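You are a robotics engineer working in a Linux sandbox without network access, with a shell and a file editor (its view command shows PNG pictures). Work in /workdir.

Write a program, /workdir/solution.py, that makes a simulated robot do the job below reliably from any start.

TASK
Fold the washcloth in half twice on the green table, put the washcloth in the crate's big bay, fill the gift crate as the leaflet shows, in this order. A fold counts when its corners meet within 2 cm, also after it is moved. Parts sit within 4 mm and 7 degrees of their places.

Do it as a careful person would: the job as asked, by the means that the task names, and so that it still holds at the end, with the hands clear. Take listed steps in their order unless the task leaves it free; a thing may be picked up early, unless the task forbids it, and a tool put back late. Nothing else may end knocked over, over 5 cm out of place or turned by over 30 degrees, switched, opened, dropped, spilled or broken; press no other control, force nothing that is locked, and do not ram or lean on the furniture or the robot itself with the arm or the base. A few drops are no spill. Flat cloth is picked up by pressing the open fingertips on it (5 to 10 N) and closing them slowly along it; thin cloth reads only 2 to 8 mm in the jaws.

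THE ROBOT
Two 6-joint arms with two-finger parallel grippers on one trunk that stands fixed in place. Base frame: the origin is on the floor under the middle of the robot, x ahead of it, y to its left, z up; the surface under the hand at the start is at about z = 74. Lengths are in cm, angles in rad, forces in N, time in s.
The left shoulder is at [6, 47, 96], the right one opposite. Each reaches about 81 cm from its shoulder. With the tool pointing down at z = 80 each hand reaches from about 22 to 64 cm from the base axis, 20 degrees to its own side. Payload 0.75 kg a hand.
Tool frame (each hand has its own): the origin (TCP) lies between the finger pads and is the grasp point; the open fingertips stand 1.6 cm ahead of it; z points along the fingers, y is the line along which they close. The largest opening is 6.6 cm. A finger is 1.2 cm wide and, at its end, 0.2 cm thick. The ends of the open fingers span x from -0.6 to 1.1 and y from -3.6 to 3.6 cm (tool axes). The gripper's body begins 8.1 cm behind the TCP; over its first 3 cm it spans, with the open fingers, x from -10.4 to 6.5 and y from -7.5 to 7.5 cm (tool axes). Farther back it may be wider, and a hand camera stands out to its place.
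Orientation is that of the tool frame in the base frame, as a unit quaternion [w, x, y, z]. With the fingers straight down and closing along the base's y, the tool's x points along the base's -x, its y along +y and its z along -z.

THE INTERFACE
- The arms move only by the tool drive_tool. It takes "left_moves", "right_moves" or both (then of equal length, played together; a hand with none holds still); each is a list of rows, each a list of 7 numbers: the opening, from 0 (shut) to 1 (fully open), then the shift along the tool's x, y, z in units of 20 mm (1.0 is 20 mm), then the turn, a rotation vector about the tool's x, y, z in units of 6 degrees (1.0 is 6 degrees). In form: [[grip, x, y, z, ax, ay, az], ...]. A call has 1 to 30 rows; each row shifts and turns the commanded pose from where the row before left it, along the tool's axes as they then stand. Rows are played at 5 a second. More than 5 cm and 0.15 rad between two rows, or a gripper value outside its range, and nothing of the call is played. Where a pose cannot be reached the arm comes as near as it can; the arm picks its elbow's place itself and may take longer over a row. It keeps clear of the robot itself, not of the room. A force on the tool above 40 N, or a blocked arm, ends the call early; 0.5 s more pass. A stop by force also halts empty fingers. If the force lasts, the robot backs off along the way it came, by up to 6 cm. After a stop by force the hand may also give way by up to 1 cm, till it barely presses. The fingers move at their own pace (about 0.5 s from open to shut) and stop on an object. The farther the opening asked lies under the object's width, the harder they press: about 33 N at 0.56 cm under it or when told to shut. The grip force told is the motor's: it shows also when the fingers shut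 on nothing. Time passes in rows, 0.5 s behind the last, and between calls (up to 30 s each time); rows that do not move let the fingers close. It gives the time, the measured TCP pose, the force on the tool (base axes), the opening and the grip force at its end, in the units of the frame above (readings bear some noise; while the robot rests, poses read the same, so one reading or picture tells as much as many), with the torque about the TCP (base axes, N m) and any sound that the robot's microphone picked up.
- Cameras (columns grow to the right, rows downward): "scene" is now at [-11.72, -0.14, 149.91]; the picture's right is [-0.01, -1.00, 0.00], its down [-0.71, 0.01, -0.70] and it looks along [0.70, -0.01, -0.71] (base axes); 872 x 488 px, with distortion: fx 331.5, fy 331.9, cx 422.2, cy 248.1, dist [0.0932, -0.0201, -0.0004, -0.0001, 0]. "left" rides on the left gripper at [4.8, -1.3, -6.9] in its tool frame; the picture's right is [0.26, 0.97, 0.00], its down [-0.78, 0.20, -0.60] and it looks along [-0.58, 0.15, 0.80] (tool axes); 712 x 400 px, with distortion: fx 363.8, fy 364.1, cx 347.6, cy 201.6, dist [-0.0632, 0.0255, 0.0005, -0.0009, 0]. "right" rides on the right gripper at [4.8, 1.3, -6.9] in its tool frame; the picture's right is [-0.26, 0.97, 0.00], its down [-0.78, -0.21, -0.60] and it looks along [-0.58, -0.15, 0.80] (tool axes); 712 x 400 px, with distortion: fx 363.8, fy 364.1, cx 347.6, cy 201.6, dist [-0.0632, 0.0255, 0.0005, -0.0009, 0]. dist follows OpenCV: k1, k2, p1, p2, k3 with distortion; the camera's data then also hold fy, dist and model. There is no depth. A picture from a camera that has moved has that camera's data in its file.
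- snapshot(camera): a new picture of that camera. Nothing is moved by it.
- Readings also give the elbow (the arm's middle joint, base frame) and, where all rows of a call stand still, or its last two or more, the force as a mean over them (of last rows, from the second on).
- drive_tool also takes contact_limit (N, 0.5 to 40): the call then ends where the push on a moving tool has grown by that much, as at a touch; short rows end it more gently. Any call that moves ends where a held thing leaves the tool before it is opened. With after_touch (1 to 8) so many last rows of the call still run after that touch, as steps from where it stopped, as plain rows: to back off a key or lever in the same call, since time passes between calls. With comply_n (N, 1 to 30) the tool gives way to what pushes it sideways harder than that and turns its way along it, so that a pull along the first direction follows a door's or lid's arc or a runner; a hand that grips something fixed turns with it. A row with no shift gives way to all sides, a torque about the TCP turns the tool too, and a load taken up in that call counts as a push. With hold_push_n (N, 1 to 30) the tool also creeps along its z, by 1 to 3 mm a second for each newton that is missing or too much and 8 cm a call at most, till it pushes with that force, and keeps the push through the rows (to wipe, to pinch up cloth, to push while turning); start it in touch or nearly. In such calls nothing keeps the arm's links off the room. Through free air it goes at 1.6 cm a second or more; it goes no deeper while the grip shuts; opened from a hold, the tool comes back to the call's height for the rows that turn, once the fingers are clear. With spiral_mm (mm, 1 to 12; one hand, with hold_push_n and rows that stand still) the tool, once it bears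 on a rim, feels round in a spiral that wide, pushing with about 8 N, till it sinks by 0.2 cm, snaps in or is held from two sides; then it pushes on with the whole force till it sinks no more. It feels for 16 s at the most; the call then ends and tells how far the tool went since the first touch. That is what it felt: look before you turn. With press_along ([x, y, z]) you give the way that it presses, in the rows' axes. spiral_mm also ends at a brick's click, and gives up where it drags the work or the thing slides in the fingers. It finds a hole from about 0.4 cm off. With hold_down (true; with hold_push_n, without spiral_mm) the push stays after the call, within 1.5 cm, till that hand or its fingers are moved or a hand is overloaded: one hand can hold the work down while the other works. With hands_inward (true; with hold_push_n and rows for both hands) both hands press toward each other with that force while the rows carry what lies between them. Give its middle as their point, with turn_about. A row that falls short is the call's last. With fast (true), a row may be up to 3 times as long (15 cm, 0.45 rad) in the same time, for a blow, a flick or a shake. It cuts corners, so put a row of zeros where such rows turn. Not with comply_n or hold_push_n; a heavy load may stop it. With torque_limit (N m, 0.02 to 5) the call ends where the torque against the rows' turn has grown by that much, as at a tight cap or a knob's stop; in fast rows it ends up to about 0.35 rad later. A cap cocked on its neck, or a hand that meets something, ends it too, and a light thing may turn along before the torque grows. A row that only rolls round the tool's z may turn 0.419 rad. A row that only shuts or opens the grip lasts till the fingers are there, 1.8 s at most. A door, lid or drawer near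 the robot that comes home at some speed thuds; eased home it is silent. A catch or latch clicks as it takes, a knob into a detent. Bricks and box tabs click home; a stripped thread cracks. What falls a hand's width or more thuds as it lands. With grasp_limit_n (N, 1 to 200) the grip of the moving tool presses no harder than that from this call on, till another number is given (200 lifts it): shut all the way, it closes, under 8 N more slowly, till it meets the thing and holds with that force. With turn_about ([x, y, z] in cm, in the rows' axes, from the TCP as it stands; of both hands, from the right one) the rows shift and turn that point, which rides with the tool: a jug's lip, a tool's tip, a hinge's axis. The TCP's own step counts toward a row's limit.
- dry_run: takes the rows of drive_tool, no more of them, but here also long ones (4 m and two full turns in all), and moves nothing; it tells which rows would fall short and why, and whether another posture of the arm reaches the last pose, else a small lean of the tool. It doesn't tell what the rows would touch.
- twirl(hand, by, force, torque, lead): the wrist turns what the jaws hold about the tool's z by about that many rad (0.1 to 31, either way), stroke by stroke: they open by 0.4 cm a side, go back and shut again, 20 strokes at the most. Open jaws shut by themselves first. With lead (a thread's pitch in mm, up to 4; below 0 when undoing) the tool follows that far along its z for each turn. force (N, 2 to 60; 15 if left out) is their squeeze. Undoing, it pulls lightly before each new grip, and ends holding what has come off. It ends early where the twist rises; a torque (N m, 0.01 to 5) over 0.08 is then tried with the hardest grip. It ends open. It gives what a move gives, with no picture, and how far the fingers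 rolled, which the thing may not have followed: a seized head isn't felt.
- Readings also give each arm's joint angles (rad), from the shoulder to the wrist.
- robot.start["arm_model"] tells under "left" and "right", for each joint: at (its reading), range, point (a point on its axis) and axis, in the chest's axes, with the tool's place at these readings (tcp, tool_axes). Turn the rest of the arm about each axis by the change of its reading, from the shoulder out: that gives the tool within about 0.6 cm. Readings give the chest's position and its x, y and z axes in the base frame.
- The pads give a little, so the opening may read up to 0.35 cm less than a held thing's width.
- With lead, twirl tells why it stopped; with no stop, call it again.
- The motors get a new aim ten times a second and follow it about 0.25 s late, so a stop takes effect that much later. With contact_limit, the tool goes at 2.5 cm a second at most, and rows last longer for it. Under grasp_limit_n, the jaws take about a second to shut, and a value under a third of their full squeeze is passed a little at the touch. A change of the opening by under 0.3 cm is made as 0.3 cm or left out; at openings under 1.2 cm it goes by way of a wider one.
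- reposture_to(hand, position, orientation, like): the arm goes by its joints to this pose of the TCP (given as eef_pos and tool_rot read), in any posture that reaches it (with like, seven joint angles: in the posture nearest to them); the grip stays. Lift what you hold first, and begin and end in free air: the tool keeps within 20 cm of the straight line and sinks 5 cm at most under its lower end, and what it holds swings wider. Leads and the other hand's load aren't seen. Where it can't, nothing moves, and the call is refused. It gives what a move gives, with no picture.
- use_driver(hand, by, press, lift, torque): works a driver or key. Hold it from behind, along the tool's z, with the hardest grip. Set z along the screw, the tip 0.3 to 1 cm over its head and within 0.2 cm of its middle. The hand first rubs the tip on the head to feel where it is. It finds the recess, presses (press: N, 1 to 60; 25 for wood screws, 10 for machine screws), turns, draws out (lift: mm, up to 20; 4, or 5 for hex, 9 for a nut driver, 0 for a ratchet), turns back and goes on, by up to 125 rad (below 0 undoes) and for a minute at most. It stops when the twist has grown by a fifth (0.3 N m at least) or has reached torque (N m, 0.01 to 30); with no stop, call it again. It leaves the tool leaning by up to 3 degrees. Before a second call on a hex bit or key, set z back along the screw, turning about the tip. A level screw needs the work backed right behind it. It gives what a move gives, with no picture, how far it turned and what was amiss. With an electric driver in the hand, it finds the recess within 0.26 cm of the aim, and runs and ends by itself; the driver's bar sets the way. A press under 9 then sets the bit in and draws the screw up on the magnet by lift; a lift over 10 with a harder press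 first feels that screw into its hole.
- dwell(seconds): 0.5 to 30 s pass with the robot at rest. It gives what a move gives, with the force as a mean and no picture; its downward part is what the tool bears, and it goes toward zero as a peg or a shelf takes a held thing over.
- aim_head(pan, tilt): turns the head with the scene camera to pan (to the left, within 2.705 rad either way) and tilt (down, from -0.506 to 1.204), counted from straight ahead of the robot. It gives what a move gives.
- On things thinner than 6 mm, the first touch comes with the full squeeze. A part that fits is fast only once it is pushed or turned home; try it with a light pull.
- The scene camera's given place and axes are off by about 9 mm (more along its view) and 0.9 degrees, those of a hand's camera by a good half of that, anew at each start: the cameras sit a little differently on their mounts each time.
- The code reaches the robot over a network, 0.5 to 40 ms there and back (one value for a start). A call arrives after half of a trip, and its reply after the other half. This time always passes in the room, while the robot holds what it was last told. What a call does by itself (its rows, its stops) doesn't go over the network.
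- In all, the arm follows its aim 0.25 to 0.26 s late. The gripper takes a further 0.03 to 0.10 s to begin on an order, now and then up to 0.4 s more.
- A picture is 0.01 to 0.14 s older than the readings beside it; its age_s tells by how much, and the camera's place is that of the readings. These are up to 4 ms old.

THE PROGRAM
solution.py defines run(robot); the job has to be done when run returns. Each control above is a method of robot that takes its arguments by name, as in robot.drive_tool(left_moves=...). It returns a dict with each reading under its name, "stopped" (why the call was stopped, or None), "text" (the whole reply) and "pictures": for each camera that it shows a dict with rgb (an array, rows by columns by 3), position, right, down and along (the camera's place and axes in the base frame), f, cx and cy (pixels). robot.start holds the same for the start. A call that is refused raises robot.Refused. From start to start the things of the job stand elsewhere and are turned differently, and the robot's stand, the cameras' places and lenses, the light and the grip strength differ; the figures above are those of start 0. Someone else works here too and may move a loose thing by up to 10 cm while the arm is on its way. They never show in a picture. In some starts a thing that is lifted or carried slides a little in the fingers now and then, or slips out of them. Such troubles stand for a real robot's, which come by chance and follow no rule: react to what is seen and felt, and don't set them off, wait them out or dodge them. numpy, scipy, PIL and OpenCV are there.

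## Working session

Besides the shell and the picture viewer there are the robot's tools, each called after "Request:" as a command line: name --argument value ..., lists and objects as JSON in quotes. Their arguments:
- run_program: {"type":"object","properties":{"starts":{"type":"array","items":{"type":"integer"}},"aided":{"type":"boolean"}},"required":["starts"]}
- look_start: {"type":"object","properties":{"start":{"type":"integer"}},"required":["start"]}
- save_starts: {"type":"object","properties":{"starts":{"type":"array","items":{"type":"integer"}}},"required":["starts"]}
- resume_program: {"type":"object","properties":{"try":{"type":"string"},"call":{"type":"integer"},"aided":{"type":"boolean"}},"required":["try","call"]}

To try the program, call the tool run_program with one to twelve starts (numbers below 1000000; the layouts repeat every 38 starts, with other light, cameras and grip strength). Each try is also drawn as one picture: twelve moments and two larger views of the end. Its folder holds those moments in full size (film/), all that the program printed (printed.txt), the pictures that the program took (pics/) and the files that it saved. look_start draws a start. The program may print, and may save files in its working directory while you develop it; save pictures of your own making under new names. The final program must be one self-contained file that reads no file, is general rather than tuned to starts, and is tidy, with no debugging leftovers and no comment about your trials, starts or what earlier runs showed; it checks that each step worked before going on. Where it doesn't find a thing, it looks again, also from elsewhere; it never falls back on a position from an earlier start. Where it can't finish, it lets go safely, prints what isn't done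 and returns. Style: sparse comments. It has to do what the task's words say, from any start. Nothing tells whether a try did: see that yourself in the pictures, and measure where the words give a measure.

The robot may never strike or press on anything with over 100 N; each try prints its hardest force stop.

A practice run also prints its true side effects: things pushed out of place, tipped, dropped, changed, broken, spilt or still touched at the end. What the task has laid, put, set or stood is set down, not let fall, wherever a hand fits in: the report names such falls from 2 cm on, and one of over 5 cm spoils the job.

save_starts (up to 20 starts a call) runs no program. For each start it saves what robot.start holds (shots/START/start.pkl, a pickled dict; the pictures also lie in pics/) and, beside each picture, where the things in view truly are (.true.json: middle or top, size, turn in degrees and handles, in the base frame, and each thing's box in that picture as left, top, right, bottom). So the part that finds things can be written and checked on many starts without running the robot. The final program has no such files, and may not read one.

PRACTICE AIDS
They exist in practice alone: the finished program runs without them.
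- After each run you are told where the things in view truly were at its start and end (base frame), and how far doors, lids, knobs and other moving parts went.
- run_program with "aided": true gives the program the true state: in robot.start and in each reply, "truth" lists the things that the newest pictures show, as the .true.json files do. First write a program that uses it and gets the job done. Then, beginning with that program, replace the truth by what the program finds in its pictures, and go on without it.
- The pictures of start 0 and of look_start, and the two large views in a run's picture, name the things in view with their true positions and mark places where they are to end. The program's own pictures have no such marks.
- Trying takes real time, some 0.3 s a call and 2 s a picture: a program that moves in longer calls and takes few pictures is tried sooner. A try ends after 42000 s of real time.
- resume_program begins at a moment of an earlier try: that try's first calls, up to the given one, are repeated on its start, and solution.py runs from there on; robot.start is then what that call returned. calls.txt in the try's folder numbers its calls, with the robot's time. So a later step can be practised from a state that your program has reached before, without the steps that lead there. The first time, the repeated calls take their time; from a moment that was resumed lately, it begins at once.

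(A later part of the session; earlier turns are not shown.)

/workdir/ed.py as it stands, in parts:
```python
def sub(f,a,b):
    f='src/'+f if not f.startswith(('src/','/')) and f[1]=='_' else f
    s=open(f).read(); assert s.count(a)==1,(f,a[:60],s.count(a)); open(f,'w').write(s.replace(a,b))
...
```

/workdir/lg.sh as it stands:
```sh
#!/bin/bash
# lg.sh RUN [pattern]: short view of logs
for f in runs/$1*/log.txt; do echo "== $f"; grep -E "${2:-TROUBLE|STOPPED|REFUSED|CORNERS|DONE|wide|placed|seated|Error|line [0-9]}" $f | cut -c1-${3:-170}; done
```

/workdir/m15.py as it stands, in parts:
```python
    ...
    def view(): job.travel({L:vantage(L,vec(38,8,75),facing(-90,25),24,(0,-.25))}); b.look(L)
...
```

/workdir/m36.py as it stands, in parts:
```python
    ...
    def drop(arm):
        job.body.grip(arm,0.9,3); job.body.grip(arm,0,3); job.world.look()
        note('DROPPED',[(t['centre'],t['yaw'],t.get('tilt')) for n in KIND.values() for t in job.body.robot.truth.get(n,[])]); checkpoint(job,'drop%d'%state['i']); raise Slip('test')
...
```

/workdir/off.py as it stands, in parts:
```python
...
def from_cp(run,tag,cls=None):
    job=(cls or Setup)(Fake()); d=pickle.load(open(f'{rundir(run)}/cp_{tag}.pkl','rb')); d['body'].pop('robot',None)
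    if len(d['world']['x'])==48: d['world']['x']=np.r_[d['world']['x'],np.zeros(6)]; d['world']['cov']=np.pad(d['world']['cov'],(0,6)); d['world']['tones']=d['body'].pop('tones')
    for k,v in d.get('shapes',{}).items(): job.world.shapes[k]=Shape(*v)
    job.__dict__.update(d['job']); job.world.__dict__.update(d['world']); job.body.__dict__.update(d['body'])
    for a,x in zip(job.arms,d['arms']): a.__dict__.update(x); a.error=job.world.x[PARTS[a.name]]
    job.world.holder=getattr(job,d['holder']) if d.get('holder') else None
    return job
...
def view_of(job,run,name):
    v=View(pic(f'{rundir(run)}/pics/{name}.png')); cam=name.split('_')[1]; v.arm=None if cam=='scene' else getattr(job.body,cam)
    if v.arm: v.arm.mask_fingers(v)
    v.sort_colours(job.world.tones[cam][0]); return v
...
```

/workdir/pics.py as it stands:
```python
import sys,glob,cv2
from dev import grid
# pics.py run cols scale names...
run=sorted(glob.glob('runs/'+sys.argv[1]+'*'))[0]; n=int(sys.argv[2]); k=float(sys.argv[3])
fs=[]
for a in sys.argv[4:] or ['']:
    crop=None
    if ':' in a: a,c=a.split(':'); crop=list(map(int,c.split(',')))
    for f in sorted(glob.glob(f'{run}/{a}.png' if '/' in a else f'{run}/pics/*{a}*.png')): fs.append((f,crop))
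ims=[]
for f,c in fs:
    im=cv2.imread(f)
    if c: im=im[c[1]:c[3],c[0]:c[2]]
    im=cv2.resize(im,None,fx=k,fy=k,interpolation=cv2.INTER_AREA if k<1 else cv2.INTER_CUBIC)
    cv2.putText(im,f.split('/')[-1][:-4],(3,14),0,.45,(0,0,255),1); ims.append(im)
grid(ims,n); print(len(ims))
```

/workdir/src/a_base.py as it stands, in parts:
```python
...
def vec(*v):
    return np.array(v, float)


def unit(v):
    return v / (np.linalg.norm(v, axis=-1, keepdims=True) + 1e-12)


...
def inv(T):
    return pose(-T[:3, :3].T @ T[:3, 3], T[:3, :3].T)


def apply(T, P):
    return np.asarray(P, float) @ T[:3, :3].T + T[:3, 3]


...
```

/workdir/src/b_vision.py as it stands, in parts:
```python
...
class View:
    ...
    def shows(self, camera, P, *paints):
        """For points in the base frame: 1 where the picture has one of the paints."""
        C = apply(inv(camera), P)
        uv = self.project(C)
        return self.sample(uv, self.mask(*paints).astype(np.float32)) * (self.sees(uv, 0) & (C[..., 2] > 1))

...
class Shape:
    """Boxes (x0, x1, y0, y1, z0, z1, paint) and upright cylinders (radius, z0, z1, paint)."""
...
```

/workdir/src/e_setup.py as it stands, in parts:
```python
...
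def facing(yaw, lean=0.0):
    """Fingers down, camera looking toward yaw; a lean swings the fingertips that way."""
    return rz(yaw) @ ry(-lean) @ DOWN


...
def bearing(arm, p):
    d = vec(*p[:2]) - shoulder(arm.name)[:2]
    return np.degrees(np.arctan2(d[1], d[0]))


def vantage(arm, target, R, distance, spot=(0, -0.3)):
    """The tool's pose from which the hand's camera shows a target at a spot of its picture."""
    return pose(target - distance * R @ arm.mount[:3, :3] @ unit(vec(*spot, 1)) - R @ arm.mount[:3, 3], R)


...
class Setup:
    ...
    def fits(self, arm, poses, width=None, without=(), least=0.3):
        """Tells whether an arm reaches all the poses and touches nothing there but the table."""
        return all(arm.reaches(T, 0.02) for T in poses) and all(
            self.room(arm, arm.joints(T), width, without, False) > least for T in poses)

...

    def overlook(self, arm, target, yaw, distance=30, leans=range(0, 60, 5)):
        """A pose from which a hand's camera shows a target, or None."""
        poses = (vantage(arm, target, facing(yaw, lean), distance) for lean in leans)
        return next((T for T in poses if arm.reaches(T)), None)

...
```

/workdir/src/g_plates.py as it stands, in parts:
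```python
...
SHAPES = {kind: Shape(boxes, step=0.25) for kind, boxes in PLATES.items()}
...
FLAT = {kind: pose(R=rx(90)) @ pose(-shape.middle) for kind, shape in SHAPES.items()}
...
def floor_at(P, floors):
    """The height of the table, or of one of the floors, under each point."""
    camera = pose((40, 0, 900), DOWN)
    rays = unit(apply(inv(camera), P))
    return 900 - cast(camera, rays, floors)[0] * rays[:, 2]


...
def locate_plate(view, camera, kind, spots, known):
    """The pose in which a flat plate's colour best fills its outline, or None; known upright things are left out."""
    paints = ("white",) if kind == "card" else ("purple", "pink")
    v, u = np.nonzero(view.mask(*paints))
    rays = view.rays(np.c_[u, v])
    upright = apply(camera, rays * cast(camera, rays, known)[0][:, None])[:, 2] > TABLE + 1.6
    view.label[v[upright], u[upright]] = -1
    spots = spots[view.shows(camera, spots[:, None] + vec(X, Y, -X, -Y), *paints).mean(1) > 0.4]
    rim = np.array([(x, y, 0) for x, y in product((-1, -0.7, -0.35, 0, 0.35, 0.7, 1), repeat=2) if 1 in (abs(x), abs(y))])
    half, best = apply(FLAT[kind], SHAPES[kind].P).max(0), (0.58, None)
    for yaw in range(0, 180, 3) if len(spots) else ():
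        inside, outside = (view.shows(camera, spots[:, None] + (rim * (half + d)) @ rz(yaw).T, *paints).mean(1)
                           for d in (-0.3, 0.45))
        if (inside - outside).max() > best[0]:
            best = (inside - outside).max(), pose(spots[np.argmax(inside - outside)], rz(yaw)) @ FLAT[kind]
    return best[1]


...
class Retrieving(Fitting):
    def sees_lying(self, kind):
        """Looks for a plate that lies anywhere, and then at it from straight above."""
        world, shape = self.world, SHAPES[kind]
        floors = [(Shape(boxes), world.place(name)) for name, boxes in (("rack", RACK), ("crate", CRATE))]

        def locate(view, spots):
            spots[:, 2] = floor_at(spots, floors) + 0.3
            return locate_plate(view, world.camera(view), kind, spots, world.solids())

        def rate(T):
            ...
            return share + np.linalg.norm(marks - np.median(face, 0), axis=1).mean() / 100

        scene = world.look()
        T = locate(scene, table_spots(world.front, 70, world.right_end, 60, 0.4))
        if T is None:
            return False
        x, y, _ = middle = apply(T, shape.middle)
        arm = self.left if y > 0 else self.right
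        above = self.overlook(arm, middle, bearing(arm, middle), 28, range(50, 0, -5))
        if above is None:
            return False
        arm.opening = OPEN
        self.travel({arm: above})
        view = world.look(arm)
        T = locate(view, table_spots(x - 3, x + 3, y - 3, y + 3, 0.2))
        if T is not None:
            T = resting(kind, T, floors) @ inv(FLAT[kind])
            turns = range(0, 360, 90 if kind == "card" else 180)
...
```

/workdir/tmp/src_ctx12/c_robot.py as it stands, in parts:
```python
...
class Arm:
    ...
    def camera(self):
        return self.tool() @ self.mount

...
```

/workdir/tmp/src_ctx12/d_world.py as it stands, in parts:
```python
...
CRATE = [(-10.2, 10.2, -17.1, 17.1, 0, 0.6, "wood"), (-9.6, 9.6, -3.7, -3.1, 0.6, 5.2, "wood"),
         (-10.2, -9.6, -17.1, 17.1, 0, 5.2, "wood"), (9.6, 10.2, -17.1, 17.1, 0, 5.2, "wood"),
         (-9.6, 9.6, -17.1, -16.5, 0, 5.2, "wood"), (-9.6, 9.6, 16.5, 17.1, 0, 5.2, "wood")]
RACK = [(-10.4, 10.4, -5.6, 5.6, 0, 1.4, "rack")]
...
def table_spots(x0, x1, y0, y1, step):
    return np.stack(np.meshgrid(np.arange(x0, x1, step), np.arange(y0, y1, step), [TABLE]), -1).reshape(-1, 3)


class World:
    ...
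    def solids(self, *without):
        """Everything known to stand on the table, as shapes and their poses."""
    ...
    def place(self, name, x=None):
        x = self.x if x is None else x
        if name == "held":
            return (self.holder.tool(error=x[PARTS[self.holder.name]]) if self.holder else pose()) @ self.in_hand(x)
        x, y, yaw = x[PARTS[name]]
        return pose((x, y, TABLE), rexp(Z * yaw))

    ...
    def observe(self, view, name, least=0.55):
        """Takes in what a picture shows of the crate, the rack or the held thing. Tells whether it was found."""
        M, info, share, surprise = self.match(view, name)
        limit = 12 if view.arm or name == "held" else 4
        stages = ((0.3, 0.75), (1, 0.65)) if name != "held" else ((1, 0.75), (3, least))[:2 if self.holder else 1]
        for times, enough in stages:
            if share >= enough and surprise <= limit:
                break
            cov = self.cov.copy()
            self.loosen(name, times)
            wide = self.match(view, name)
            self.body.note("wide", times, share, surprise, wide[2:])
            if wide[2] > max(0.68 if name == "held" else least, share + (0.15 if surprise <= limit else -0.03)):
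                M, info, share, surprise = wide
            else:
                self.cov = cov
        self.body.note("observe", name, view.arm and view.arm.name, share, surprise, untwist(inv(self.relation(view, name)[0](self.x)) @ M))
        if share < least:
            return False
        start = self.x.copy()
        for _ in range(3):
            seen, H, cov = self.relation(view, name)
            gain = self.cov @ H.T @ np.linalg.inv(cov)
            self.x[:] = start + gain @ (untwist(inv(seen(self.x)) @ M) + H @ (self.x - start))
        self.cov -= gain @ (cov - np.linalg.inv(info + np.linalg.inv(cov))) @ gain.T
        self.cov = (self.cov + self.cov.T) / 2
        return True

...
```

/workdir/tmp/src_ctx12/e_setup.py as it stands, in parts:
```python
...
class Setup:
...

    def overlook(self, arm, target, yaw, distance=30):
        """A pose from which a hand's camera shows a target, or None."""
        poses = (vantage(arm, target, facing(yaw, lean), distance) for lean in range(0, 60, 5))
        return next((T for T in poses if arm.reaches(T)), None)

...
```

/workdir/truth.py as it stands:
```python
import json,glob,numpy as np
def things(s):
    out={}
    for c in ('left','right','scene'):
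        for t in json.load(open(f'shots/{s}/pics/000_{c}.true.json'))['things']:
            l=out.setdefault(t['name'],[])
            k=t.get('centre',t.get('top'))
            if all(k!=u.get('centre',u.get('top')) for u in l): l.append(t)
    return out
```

```bash
cd /workdir; ./lg.sh 078 "DROP|rate \[|found|edges|clamp|TROUBLE|STOP|DONE|stands|left grip|observe held left|Trace|Error" 250 | sed 's/  */ /g; s/crate \[[^]]*\]//'
```

```text
== runs/078_start119/log.txt
093 left grip 1.00 -7.90 [0.05 0.02 0.03 0. 0. 0. ] 0.18
094 drawn 0.18 (true [ 1.7 66.7 7.3] est [ 1.8 66.79 7.23] yaw -64.00 -64.40 tilt 1 0.60 )
098 DROPPED (((36.90 11.50 75.00) -82.00 90) ((34.60 32.60 76.50) -64.00 0) ((30.50 30.60 76.50) -64.00 0) ((37.40 22.40 77.20) -64.00 7))
104 rate [35.21 10.88 74.84] 0.67 142.42
104 rate [39.39 11.32 74.84] 0.61 8.71
104 observe held left 0.67 3.28 [ 0.73 0.02 -0.49 0.01 0.04 -0.01]
104 found [[-0.14 0.99 0.09] [ 0.02 -0.08 1. ] [ 0.99 0.14 -0.01] [34.85 11.3 74.99]] 0.18 (true [-1.4 46.5 1. ] est [-1.3 46.58 0.97] yaw -82.00 98.30 tilt 90 90.40 )
107 observe held left 0.48 0.92 [-0.04 0.04 -0.05 -0. -0. -0.01]
114 edges [ 0.03 -0.05 0.38 -0. 0. -0. ] 4.08
116 edges lifted 4.08 (true [-1.3 46.4 4.9] est [-1.36 46.63 0.89] yaw -82.00 98.20 tilt 90 90.00 )
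123 clamp right None [ 0.03 -0.13 0.02 0. 0. -0. ] 0.18 (true [-2.2 35.5 13.2] est [-2.06 35.38 12.9 ] yaw 166.00 -14.90 tilt 30 30.10 )
128 hover (true [ 0. -9.9 10.6] est [ 0.13 -9.95 10.61] yaw 0.00 179.90 tilt 6 6.00 )
135 entered None [ 0.01 0.05 -0.12 0. -0. 0. ] [ 0.6 -0.5 4.6] (true [ -0.1 -10. 2.7] est [ -0.04 -10.06 2.72] yaw 0.00 179.80 tilt 0 0.20 )
139 stands True 0.34 (true [ -0.1 -10.1 2.7] est [ -0.11 -10.08 2.82] yaw 0.00 -179.90 tilt 0 1.40 )
139 DONE the long divider 204.80
145 left grip 1.00 -5.00 [-0.12 0.11 -0.03 -0. 0. -0. ] 0.18
146 drawn 0.18 (true [-3.9 67.7 7.4] est [-3.76 67.68 7.39] yaw -63.00 -63.70 tilt 1 0.80 )
149 DROPPED (((38.20 -45.10 76.70) 0.00 0) ((34.60 32.50 76.50) -64.00 3) ((30.40 30.60 76.50) -64.00 0) ((37.40 22.40 77.20) -64.00 7))
157 left grip 1.00 -5.00 [-0.14 0.01 0.07 -0. -0. -0. ] 0.18
158 drawn 0.18 (true [-4. 67.3 7.4] est [-3.96 67.53 7.4 ] yaw -64.00 -64.30 tilt 1 0.60 )
165 clamp right None [ 0.22 -0.05 0.23 -0. 0. -0. ] 0.18 (true [-4.8 38.4 7.8] est [-4.7 38.36 7.83] yaw -90.00 -90.00 tilt 1 0.50 )
169 hover (true [ 2.9 -10. 10.3] est [ 2.83 -10.1 10.48] yaw -90.00 -89.70 tilt 9 9.00 )
178 STOPPED drive_tool stopped in row 8 (right hand): the force on the tool changed by as much as was asked; the commanded pose now lies on the row's line, as far along as the tool got
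178 entered None [-0.27 -0.21 -1.96 0.02 0. -0.01] [-1.6 0.2 4.5] (true [ 3.4 -10.1 4.7] est [ 3.47 -10.24 4.57] yaw -89.00 -89.70 tilt 4 1.00 )
185 hover (true [ 3.2 -10.2 10.6] est [ 3.18 -10.34 10.58] yaw -90.00 -89.80 tilt 12 8.80 )
192 STOPPED drive_tool stopped in row 9 (right hand): the force on the tool changed by as much as was asked; the commanded pose now lies on the row's line, as far along as the tool got
192 entered None [-0.17 -0.08 -0.97 0. 0. -0.01] [-2.2 1. 2.9] (true [ 3.4 -10.1 3.6] est [ 3.31 -10.12 3.58] yaw -89.00 -89.50 tilt 3 0.30 )
199 hover (true [ 3.2 -10.3 10.5] est [ 3.11 -10.39 10.46] yaw -90.00 -89.60 tilt 10 9.50 )
207 entered None [-0.03 -0.1 -0.08 -0. -0. -0. ] [-1.1 0.7 12.1] (true [ 3.4 -10.1 2.7] est [ 3.35 -10.07 2.69] yaw -90.00 -89.90 tilt 1 0.10 )
211 stands True 0.04 (true [ 3.4 -10.1 2.7] est [ 3.29 -10.08 2.68] yaw -90.00 -90.10 tilt 0 0.20 )
211 DONE the first short divider 299.60
217 left grip -1.00 -1.60 [ 0.01 0.07 -0.12 -0. -0. -0. ] 0.21
218 drawn 0.21 (true [-7.9 65.4 7.5] est [-7.65 65.71 7.41] yaw -63.00 116.10 tilt 1 0.00 )
226 clamp right None [ 0.21 -0.06 0.03 -0. 0.01 -0. ] 0.18 (true [-4.2 38.4 8. ] est [-4.05 38.61 8.03] yaw 91.00 -89.60 tilt 1 0.50 )
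232 DROPPED (((38.50 -44.90 76.70) 0.00 0) ((41.70 -44.90 76.70) -90.00 0) ((34.10 -1.80 74.10) 60.00 90) ((37.40 22.40 77.20) -63.00 7))
235 stands False 0.00 (true [ 0.2 -10.1 2.7] est [ -3.25 -10.1 2.7 ] yaw 0.00 -90.00 tilt 0 0.00 )
253 TROUBLE the second short divider the short plate has got away
```

```bash
cd /workdir && sed -n '/^232/,$p' runs/078_start119/log.txt | grep -v "jar\|fit" | cut -c1-150 | head -12; ls runs/078_start119/pics | grep png | tail -14 | tr '\n' ' '; sed -n '230,245p' runs/078_start119/calls.txt | tr '\n' ';'; python3 pics.py 078 2 0.85 $(ls runs/078_start119/pics | grep png | tail -2 | sed 's/.png//')
```

```text
232 DROPPED (((38.50 -44.90 76.70) 0.00 0) ((41.70 -44.90 76.70) -90.00 0) ((34.10 -1.80 74.10) 60.00 90) ((37.40 22.40 77.20) -63.00 7))
232 CHECKPOINT drop2 call 232
234 wide 1 0.00 0.00 (0.00 0.00)
234 observe held right 0.00 0.00 [ 0.  0.  0. -0. -0. -0.]
235 wide 1 0.08 0.57 (0.44 39.69)
235 observe held None 0.08 0.57 [ 0.05 -0.12 -0.12  0.    0.   -0.  ]
235 stands False 0.00 (true [  0.2 -10.1   2.7] est [ -3.25 -10.1    2.7 ] yaw 0.00 -90.00 tilt 0 0.00 crate [ 38.3 -34.8])
237 observe crate None 0.95 2.31 [ 0.06  0.12 -0.02  0.   -0.    0.  ]
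237 observe rack None 0.86 0.66 [-0.03 -0.06 -0.04 -0.   -0.    0.  ]
239 wide 1 0.12 23.64 (0.74 24.05)
239 observe held None 0.74 24.05 [-0.16  4.04  2.19 -0.2   0.01 -0.  ]
240 observe crate None 0.95 2.17 [ 0.06  0.12 -0.02  0.   -0.    0.  ]
271_scene.png 272_scene.png 273_scene.png 274_scene.png 275_scene.png 276_scene.png 277_scene.png 278_scene.png 279_scene.png 280_scene.png 281_scene.png 282_scene.png 283_scene.png 284_scene.png 230 330.5 s drive_tool;231 331.7 s drive_tool;232 331.7 s snapshot;233 333.8 s drive_tool;234 333.8 s snapshot;235 333.9 s snapshot;236 337.6 s drive_tool;237 337.7 s snapshot;238 338.0 s snapshot;239 338.4 s snapshot;240 338.9 s snapshot;241 339.3 s snapshot;242 339.7 s snapshot;243 340.3 s snapshot;244 340.7 s snapshot;245 341.1 s snapshot;2
```

View /workdir/tmp/m.png

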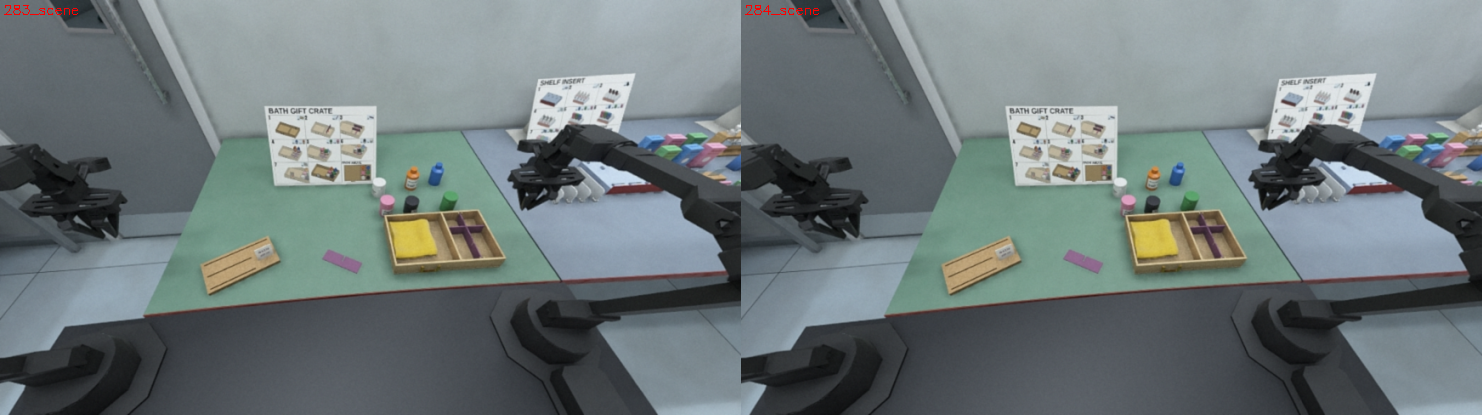

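```bash
cd /workdir && cat > t53.py <<'E'
from off import *
job=from_cp('078','drop2',Job); w=job.world; w.drop(); v=view_of(job,'078','284_scene'); kind='short'
floors = [(Shape(boxes), w.place(n)) for n, boxes in (("rack", RACK), ("crate", CRATE))]
spots=table_spots(w.front,70,w.right_end,60,.4); spots[:,2]=floor_at(spots,floors)+.3
T=locate_plate(v,w.camera(v),kind,spots,w.solids()); print(T)
for arm in job.arms:
  for y in (45,35,25,15,5,-5,-15,-25,-35,-45):
    out=[]
    for x in (26,34,44,54):
        m=vec(x,y,74.3); best=None
        for d in (28,24,20):
            T=job.overlook(arm,m,bearing(arm,m),d,range(50,0,-5))
            c=None if T is None else T@arm.mount
            out.append('  -' if T is None else '%3d'%np.degrees(np.arccos(-unit(m-c[:3,3])[2])))
        out.append('|')
    if y*arm.side>-10: print(arm.name,y,*out)
E
python3 t53.py
```

```text
None
left 45  34  29  24 |  39  39  39 |  49  44  39 |  49  44  44 |
left 35  34  34  29 |  39  39  39 |  49  44  39 |  49  44  44 |
left 25  39  39  39 |  44  44  39 |  49  44  39 |  49  44  44 |
left 15  49  44  39 |  49  44  39 |  49  44  44 |  49  49  49 |
left 5  44  44  44 |  49  44  44 |  49  49  44 |  49  49  49 |
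left -5  49  49  44 |  49  49  49 |  49  49  49 |  54  54  54 |
right 5  49  49  44 |  49  49  49 |  49  49  49 |  54  54  54 |
right -5  44  44  39 |  49  44  44 |  49  49  44 |  49  49  49 |
right -15  49  44  39 |  44  44  39 |  49  44  44 |  49  49  49 |
right -25  39  39  39 |  44  44  39 |  44  44  39 |  49  44  44 |
right -35  34  34  29 |  39  39  39 |  49  44  39 |  49  44  44 |
right -45  29  29  24 |  39  39  39 |  49  44  39 |  44  44  44 |
```

```bash
cd /workdir && python3 - <<'E'
from ed import *
sub('g_plates.py','''for d in (-0.3, 0.45))''','''for d in ((-0.3, 0.4) if view.arm else (-0.8, 0.6)))''')
sub('e_setup.py','''distance=30, leans=range(0, 60, 5)):''','''distance=30):''')
sub('e_setup.py','''distance) for lean in leans)''','''distance) for lean in range(0, 60, 5))''')
sub('g_plates.py','''        above = self.overlook(arm, middle, bearing(arm, middle), 28, range(50, 0, -5))
''','''        yaw = np.degrees(np.arctan2(T[1, 0], T[0, 0]))
        poses = (vantage(arm, middle, facing(yaw + turn, lean), 25, (0, -0.05))
                 for lean in range(25, -30, -5) for turn in (0, 180, 25, 155, -25, 205))
        above = next((U for U in poses if self.fits(arm, [U])), None)
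''')
sub('g_plates.py','and then at it from straight above.','and then along it from above, where a standing one would look thin.')
sub('d_world.py','''        stages = ((0.3, 0.75), (1, 0.65)) if name != "held" else ((1, 0.75), (3, least))[:2 if self.holder else 1]
''','''        stages = ((0.3, 0.75), (1, 0.65))
        if name == "held":
            stages = ((1, 0.75), (3, least))[:2 if self.holder else bool(self.shapes[name].tubes)]
''')
E
cat > t53.py <<'E'
from off import *
for run,tag,name,kind in (('078','drop2','284_scene','short'),('077','drop0','124_scene','long'),('077','drop1','210_scene','short')):
    job=from_cp(run,tag,Job); w=job.world; w.drop(); v=view_of(job,run,name)
    floors = [(Shape(boxes), w.place(n)) for n, boxes in (("rack", RACK), ("crate", CRATE))]
    spots=table_spots(w.front,70,w.right_end,60,.4); spots[:,2]=floor_at(spots,floors)+.3
    T=locate_plate(v,w.camera(v),kind,spots,w.solids()); print(T is not None and apply(T,SHAPES[kind].middle), locate_plate(v,w.camera(v),'card',spots,w.solids()) is None)
    rim = np.array([(x, y, 0) for x, y in product((-1, -0.7, -0.35, 0, 0.35, 0.7, 1), repeat=2) if 1 in (abs(x), abs(y))]); half=apply(FLAT[kind], SHAPES[kind].P).max(0)
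    if T is not None: print([round(v.shows(w.camera(v),apply(T@inv(FLAT[kind]),rim*(half+d)),'purple','pink').mean(),2) for d in (-1.2,-.8,-.5,-.3,0,.3,.6)])
for y in (45,25,5,-5,-25,-45):
    out=[]; arm=job.left if y>0 else job.right
    for x in (26,36,46,56):
        middle=vec(x,y,74.3)
        for yaw in (0,45,90,135):
            poses = ((lean,vantage(arm, middle, facing(yaw + turn, lean), 25, (0, -0.05))) for lean in range(25, -30, -5) for turn in (0, 180, 25, 155, -25, 205))
            out.append(next((l for l,U in poses if job.fits(arm, [U])), None))
        out.append('|')
    print(y,*out)
E
python3 t53.py
```

```text
[34.1  -1.9  74.28] False
[np.float32(0.96), np.float32(0.96), np.float32(0.84), np.float32(0.5), np.float32(0.02), np.float32(0.0), np.float32(0.0)]
[36.9  11.7  74.28] False
[np.float32(1.0), np.float32(1.0), np.float32(0.78), np.float32(0.55), np.float32(0.3), np.float32(0.2), np.float32(0.0)]
[36.5 33.7 75.7] False
[np.float32(1.0), np.float32(1.0), np.float32(0.9), np.float32(0.67), np.float32(0.49), np.float32(0.28), np.float32(0.01)]
45 10 25 25 25 | 25 25 25 25 | 25 25 25 25 | 25 25 25 25 |
25 25 25 25 25 | 25 25 25 25 | 25 25 25 25 | 25 25 25 25 |
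5 25 25 25 15 | 25 25 25 25 | 25 25 25 25 | 25 25 25 25 |
-5 25 15 25 25 | 25 25 25 25 | 25 25 25 25 | 25 25 25 25 |
-25 25 25 25 25 | 25 25 25 25 | 25 25 25 25 | 25 25 25 25 |
-45 20 25 25 25 | 25 25 25 25 | 25 25 25 25 | 25 25 25 25 |
```

```bash
cd /workdir && ls && wc -l src/*.py
```

```text
__pycache__
build.sh
build0.sh
cl.py
cl2.py
dev.py
ed.py
full.py
hp.py
kin.py
kit.py
lab2.py
lg.sh
lib0.py
lint.py
m1.py
m10.py
m11.py
m12.py
m13.py
m14.py
m15.py
m16.py
m17.py
m18.py
m19.py
m2.py
m20.py
m21.py
m22.py
m23.py
m24.py
m25.py
m26.py
m27.py
m28.py
m29.py
m3.py
m30.py
m31.py
m32.py
m33.py
m34.py
m35.py
m36.py
m37.py
m4.py
m5.py
m6.py
m7.py
m8.py
m9.py
m_cal.py
m_fr.py
mk.sh
mk3.sh
off.py
pics
pics.py
pinchlab.py
rect.py
res.sh
runs
sheet.py
shots
solution.py
spy.py
src
start0
t1.py
t10.py
t11.py
t12.py
t13.py
t14.py
t15.py
t16.py
t17.py
t18.py
t19.py
t2.py
t20.py
t21.py
t22.py
t23.py
t24.py
t25.py
t26.py
t27.py
t28.py
t29.py
t3.py
t30.py
t31.py
t32.py
t33.py
t34.py
t35.py
t36.py
t37.py
t38.py
t39.py
t4.py
t40.py
t41.py
t42.py
t43.py
t44.py
t45.py
t46.py
t47.py
t48.py
t49.py
t5.py
t50.py
t51.py
t52.py
t53.py
t6.py
t7.py
t8.py
t9.py
tmp
truth.py
    72 src/a_base.py
   322 src/b_vision.py
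   291 src/c_robot.py
   313 src/d_world.py
   183 src/e_setup.py
   358 src/f_cloth.py
   405 src/g_plates.py
   258 src/h_jars.py
    50 src/i_job.py
  2252 total
```

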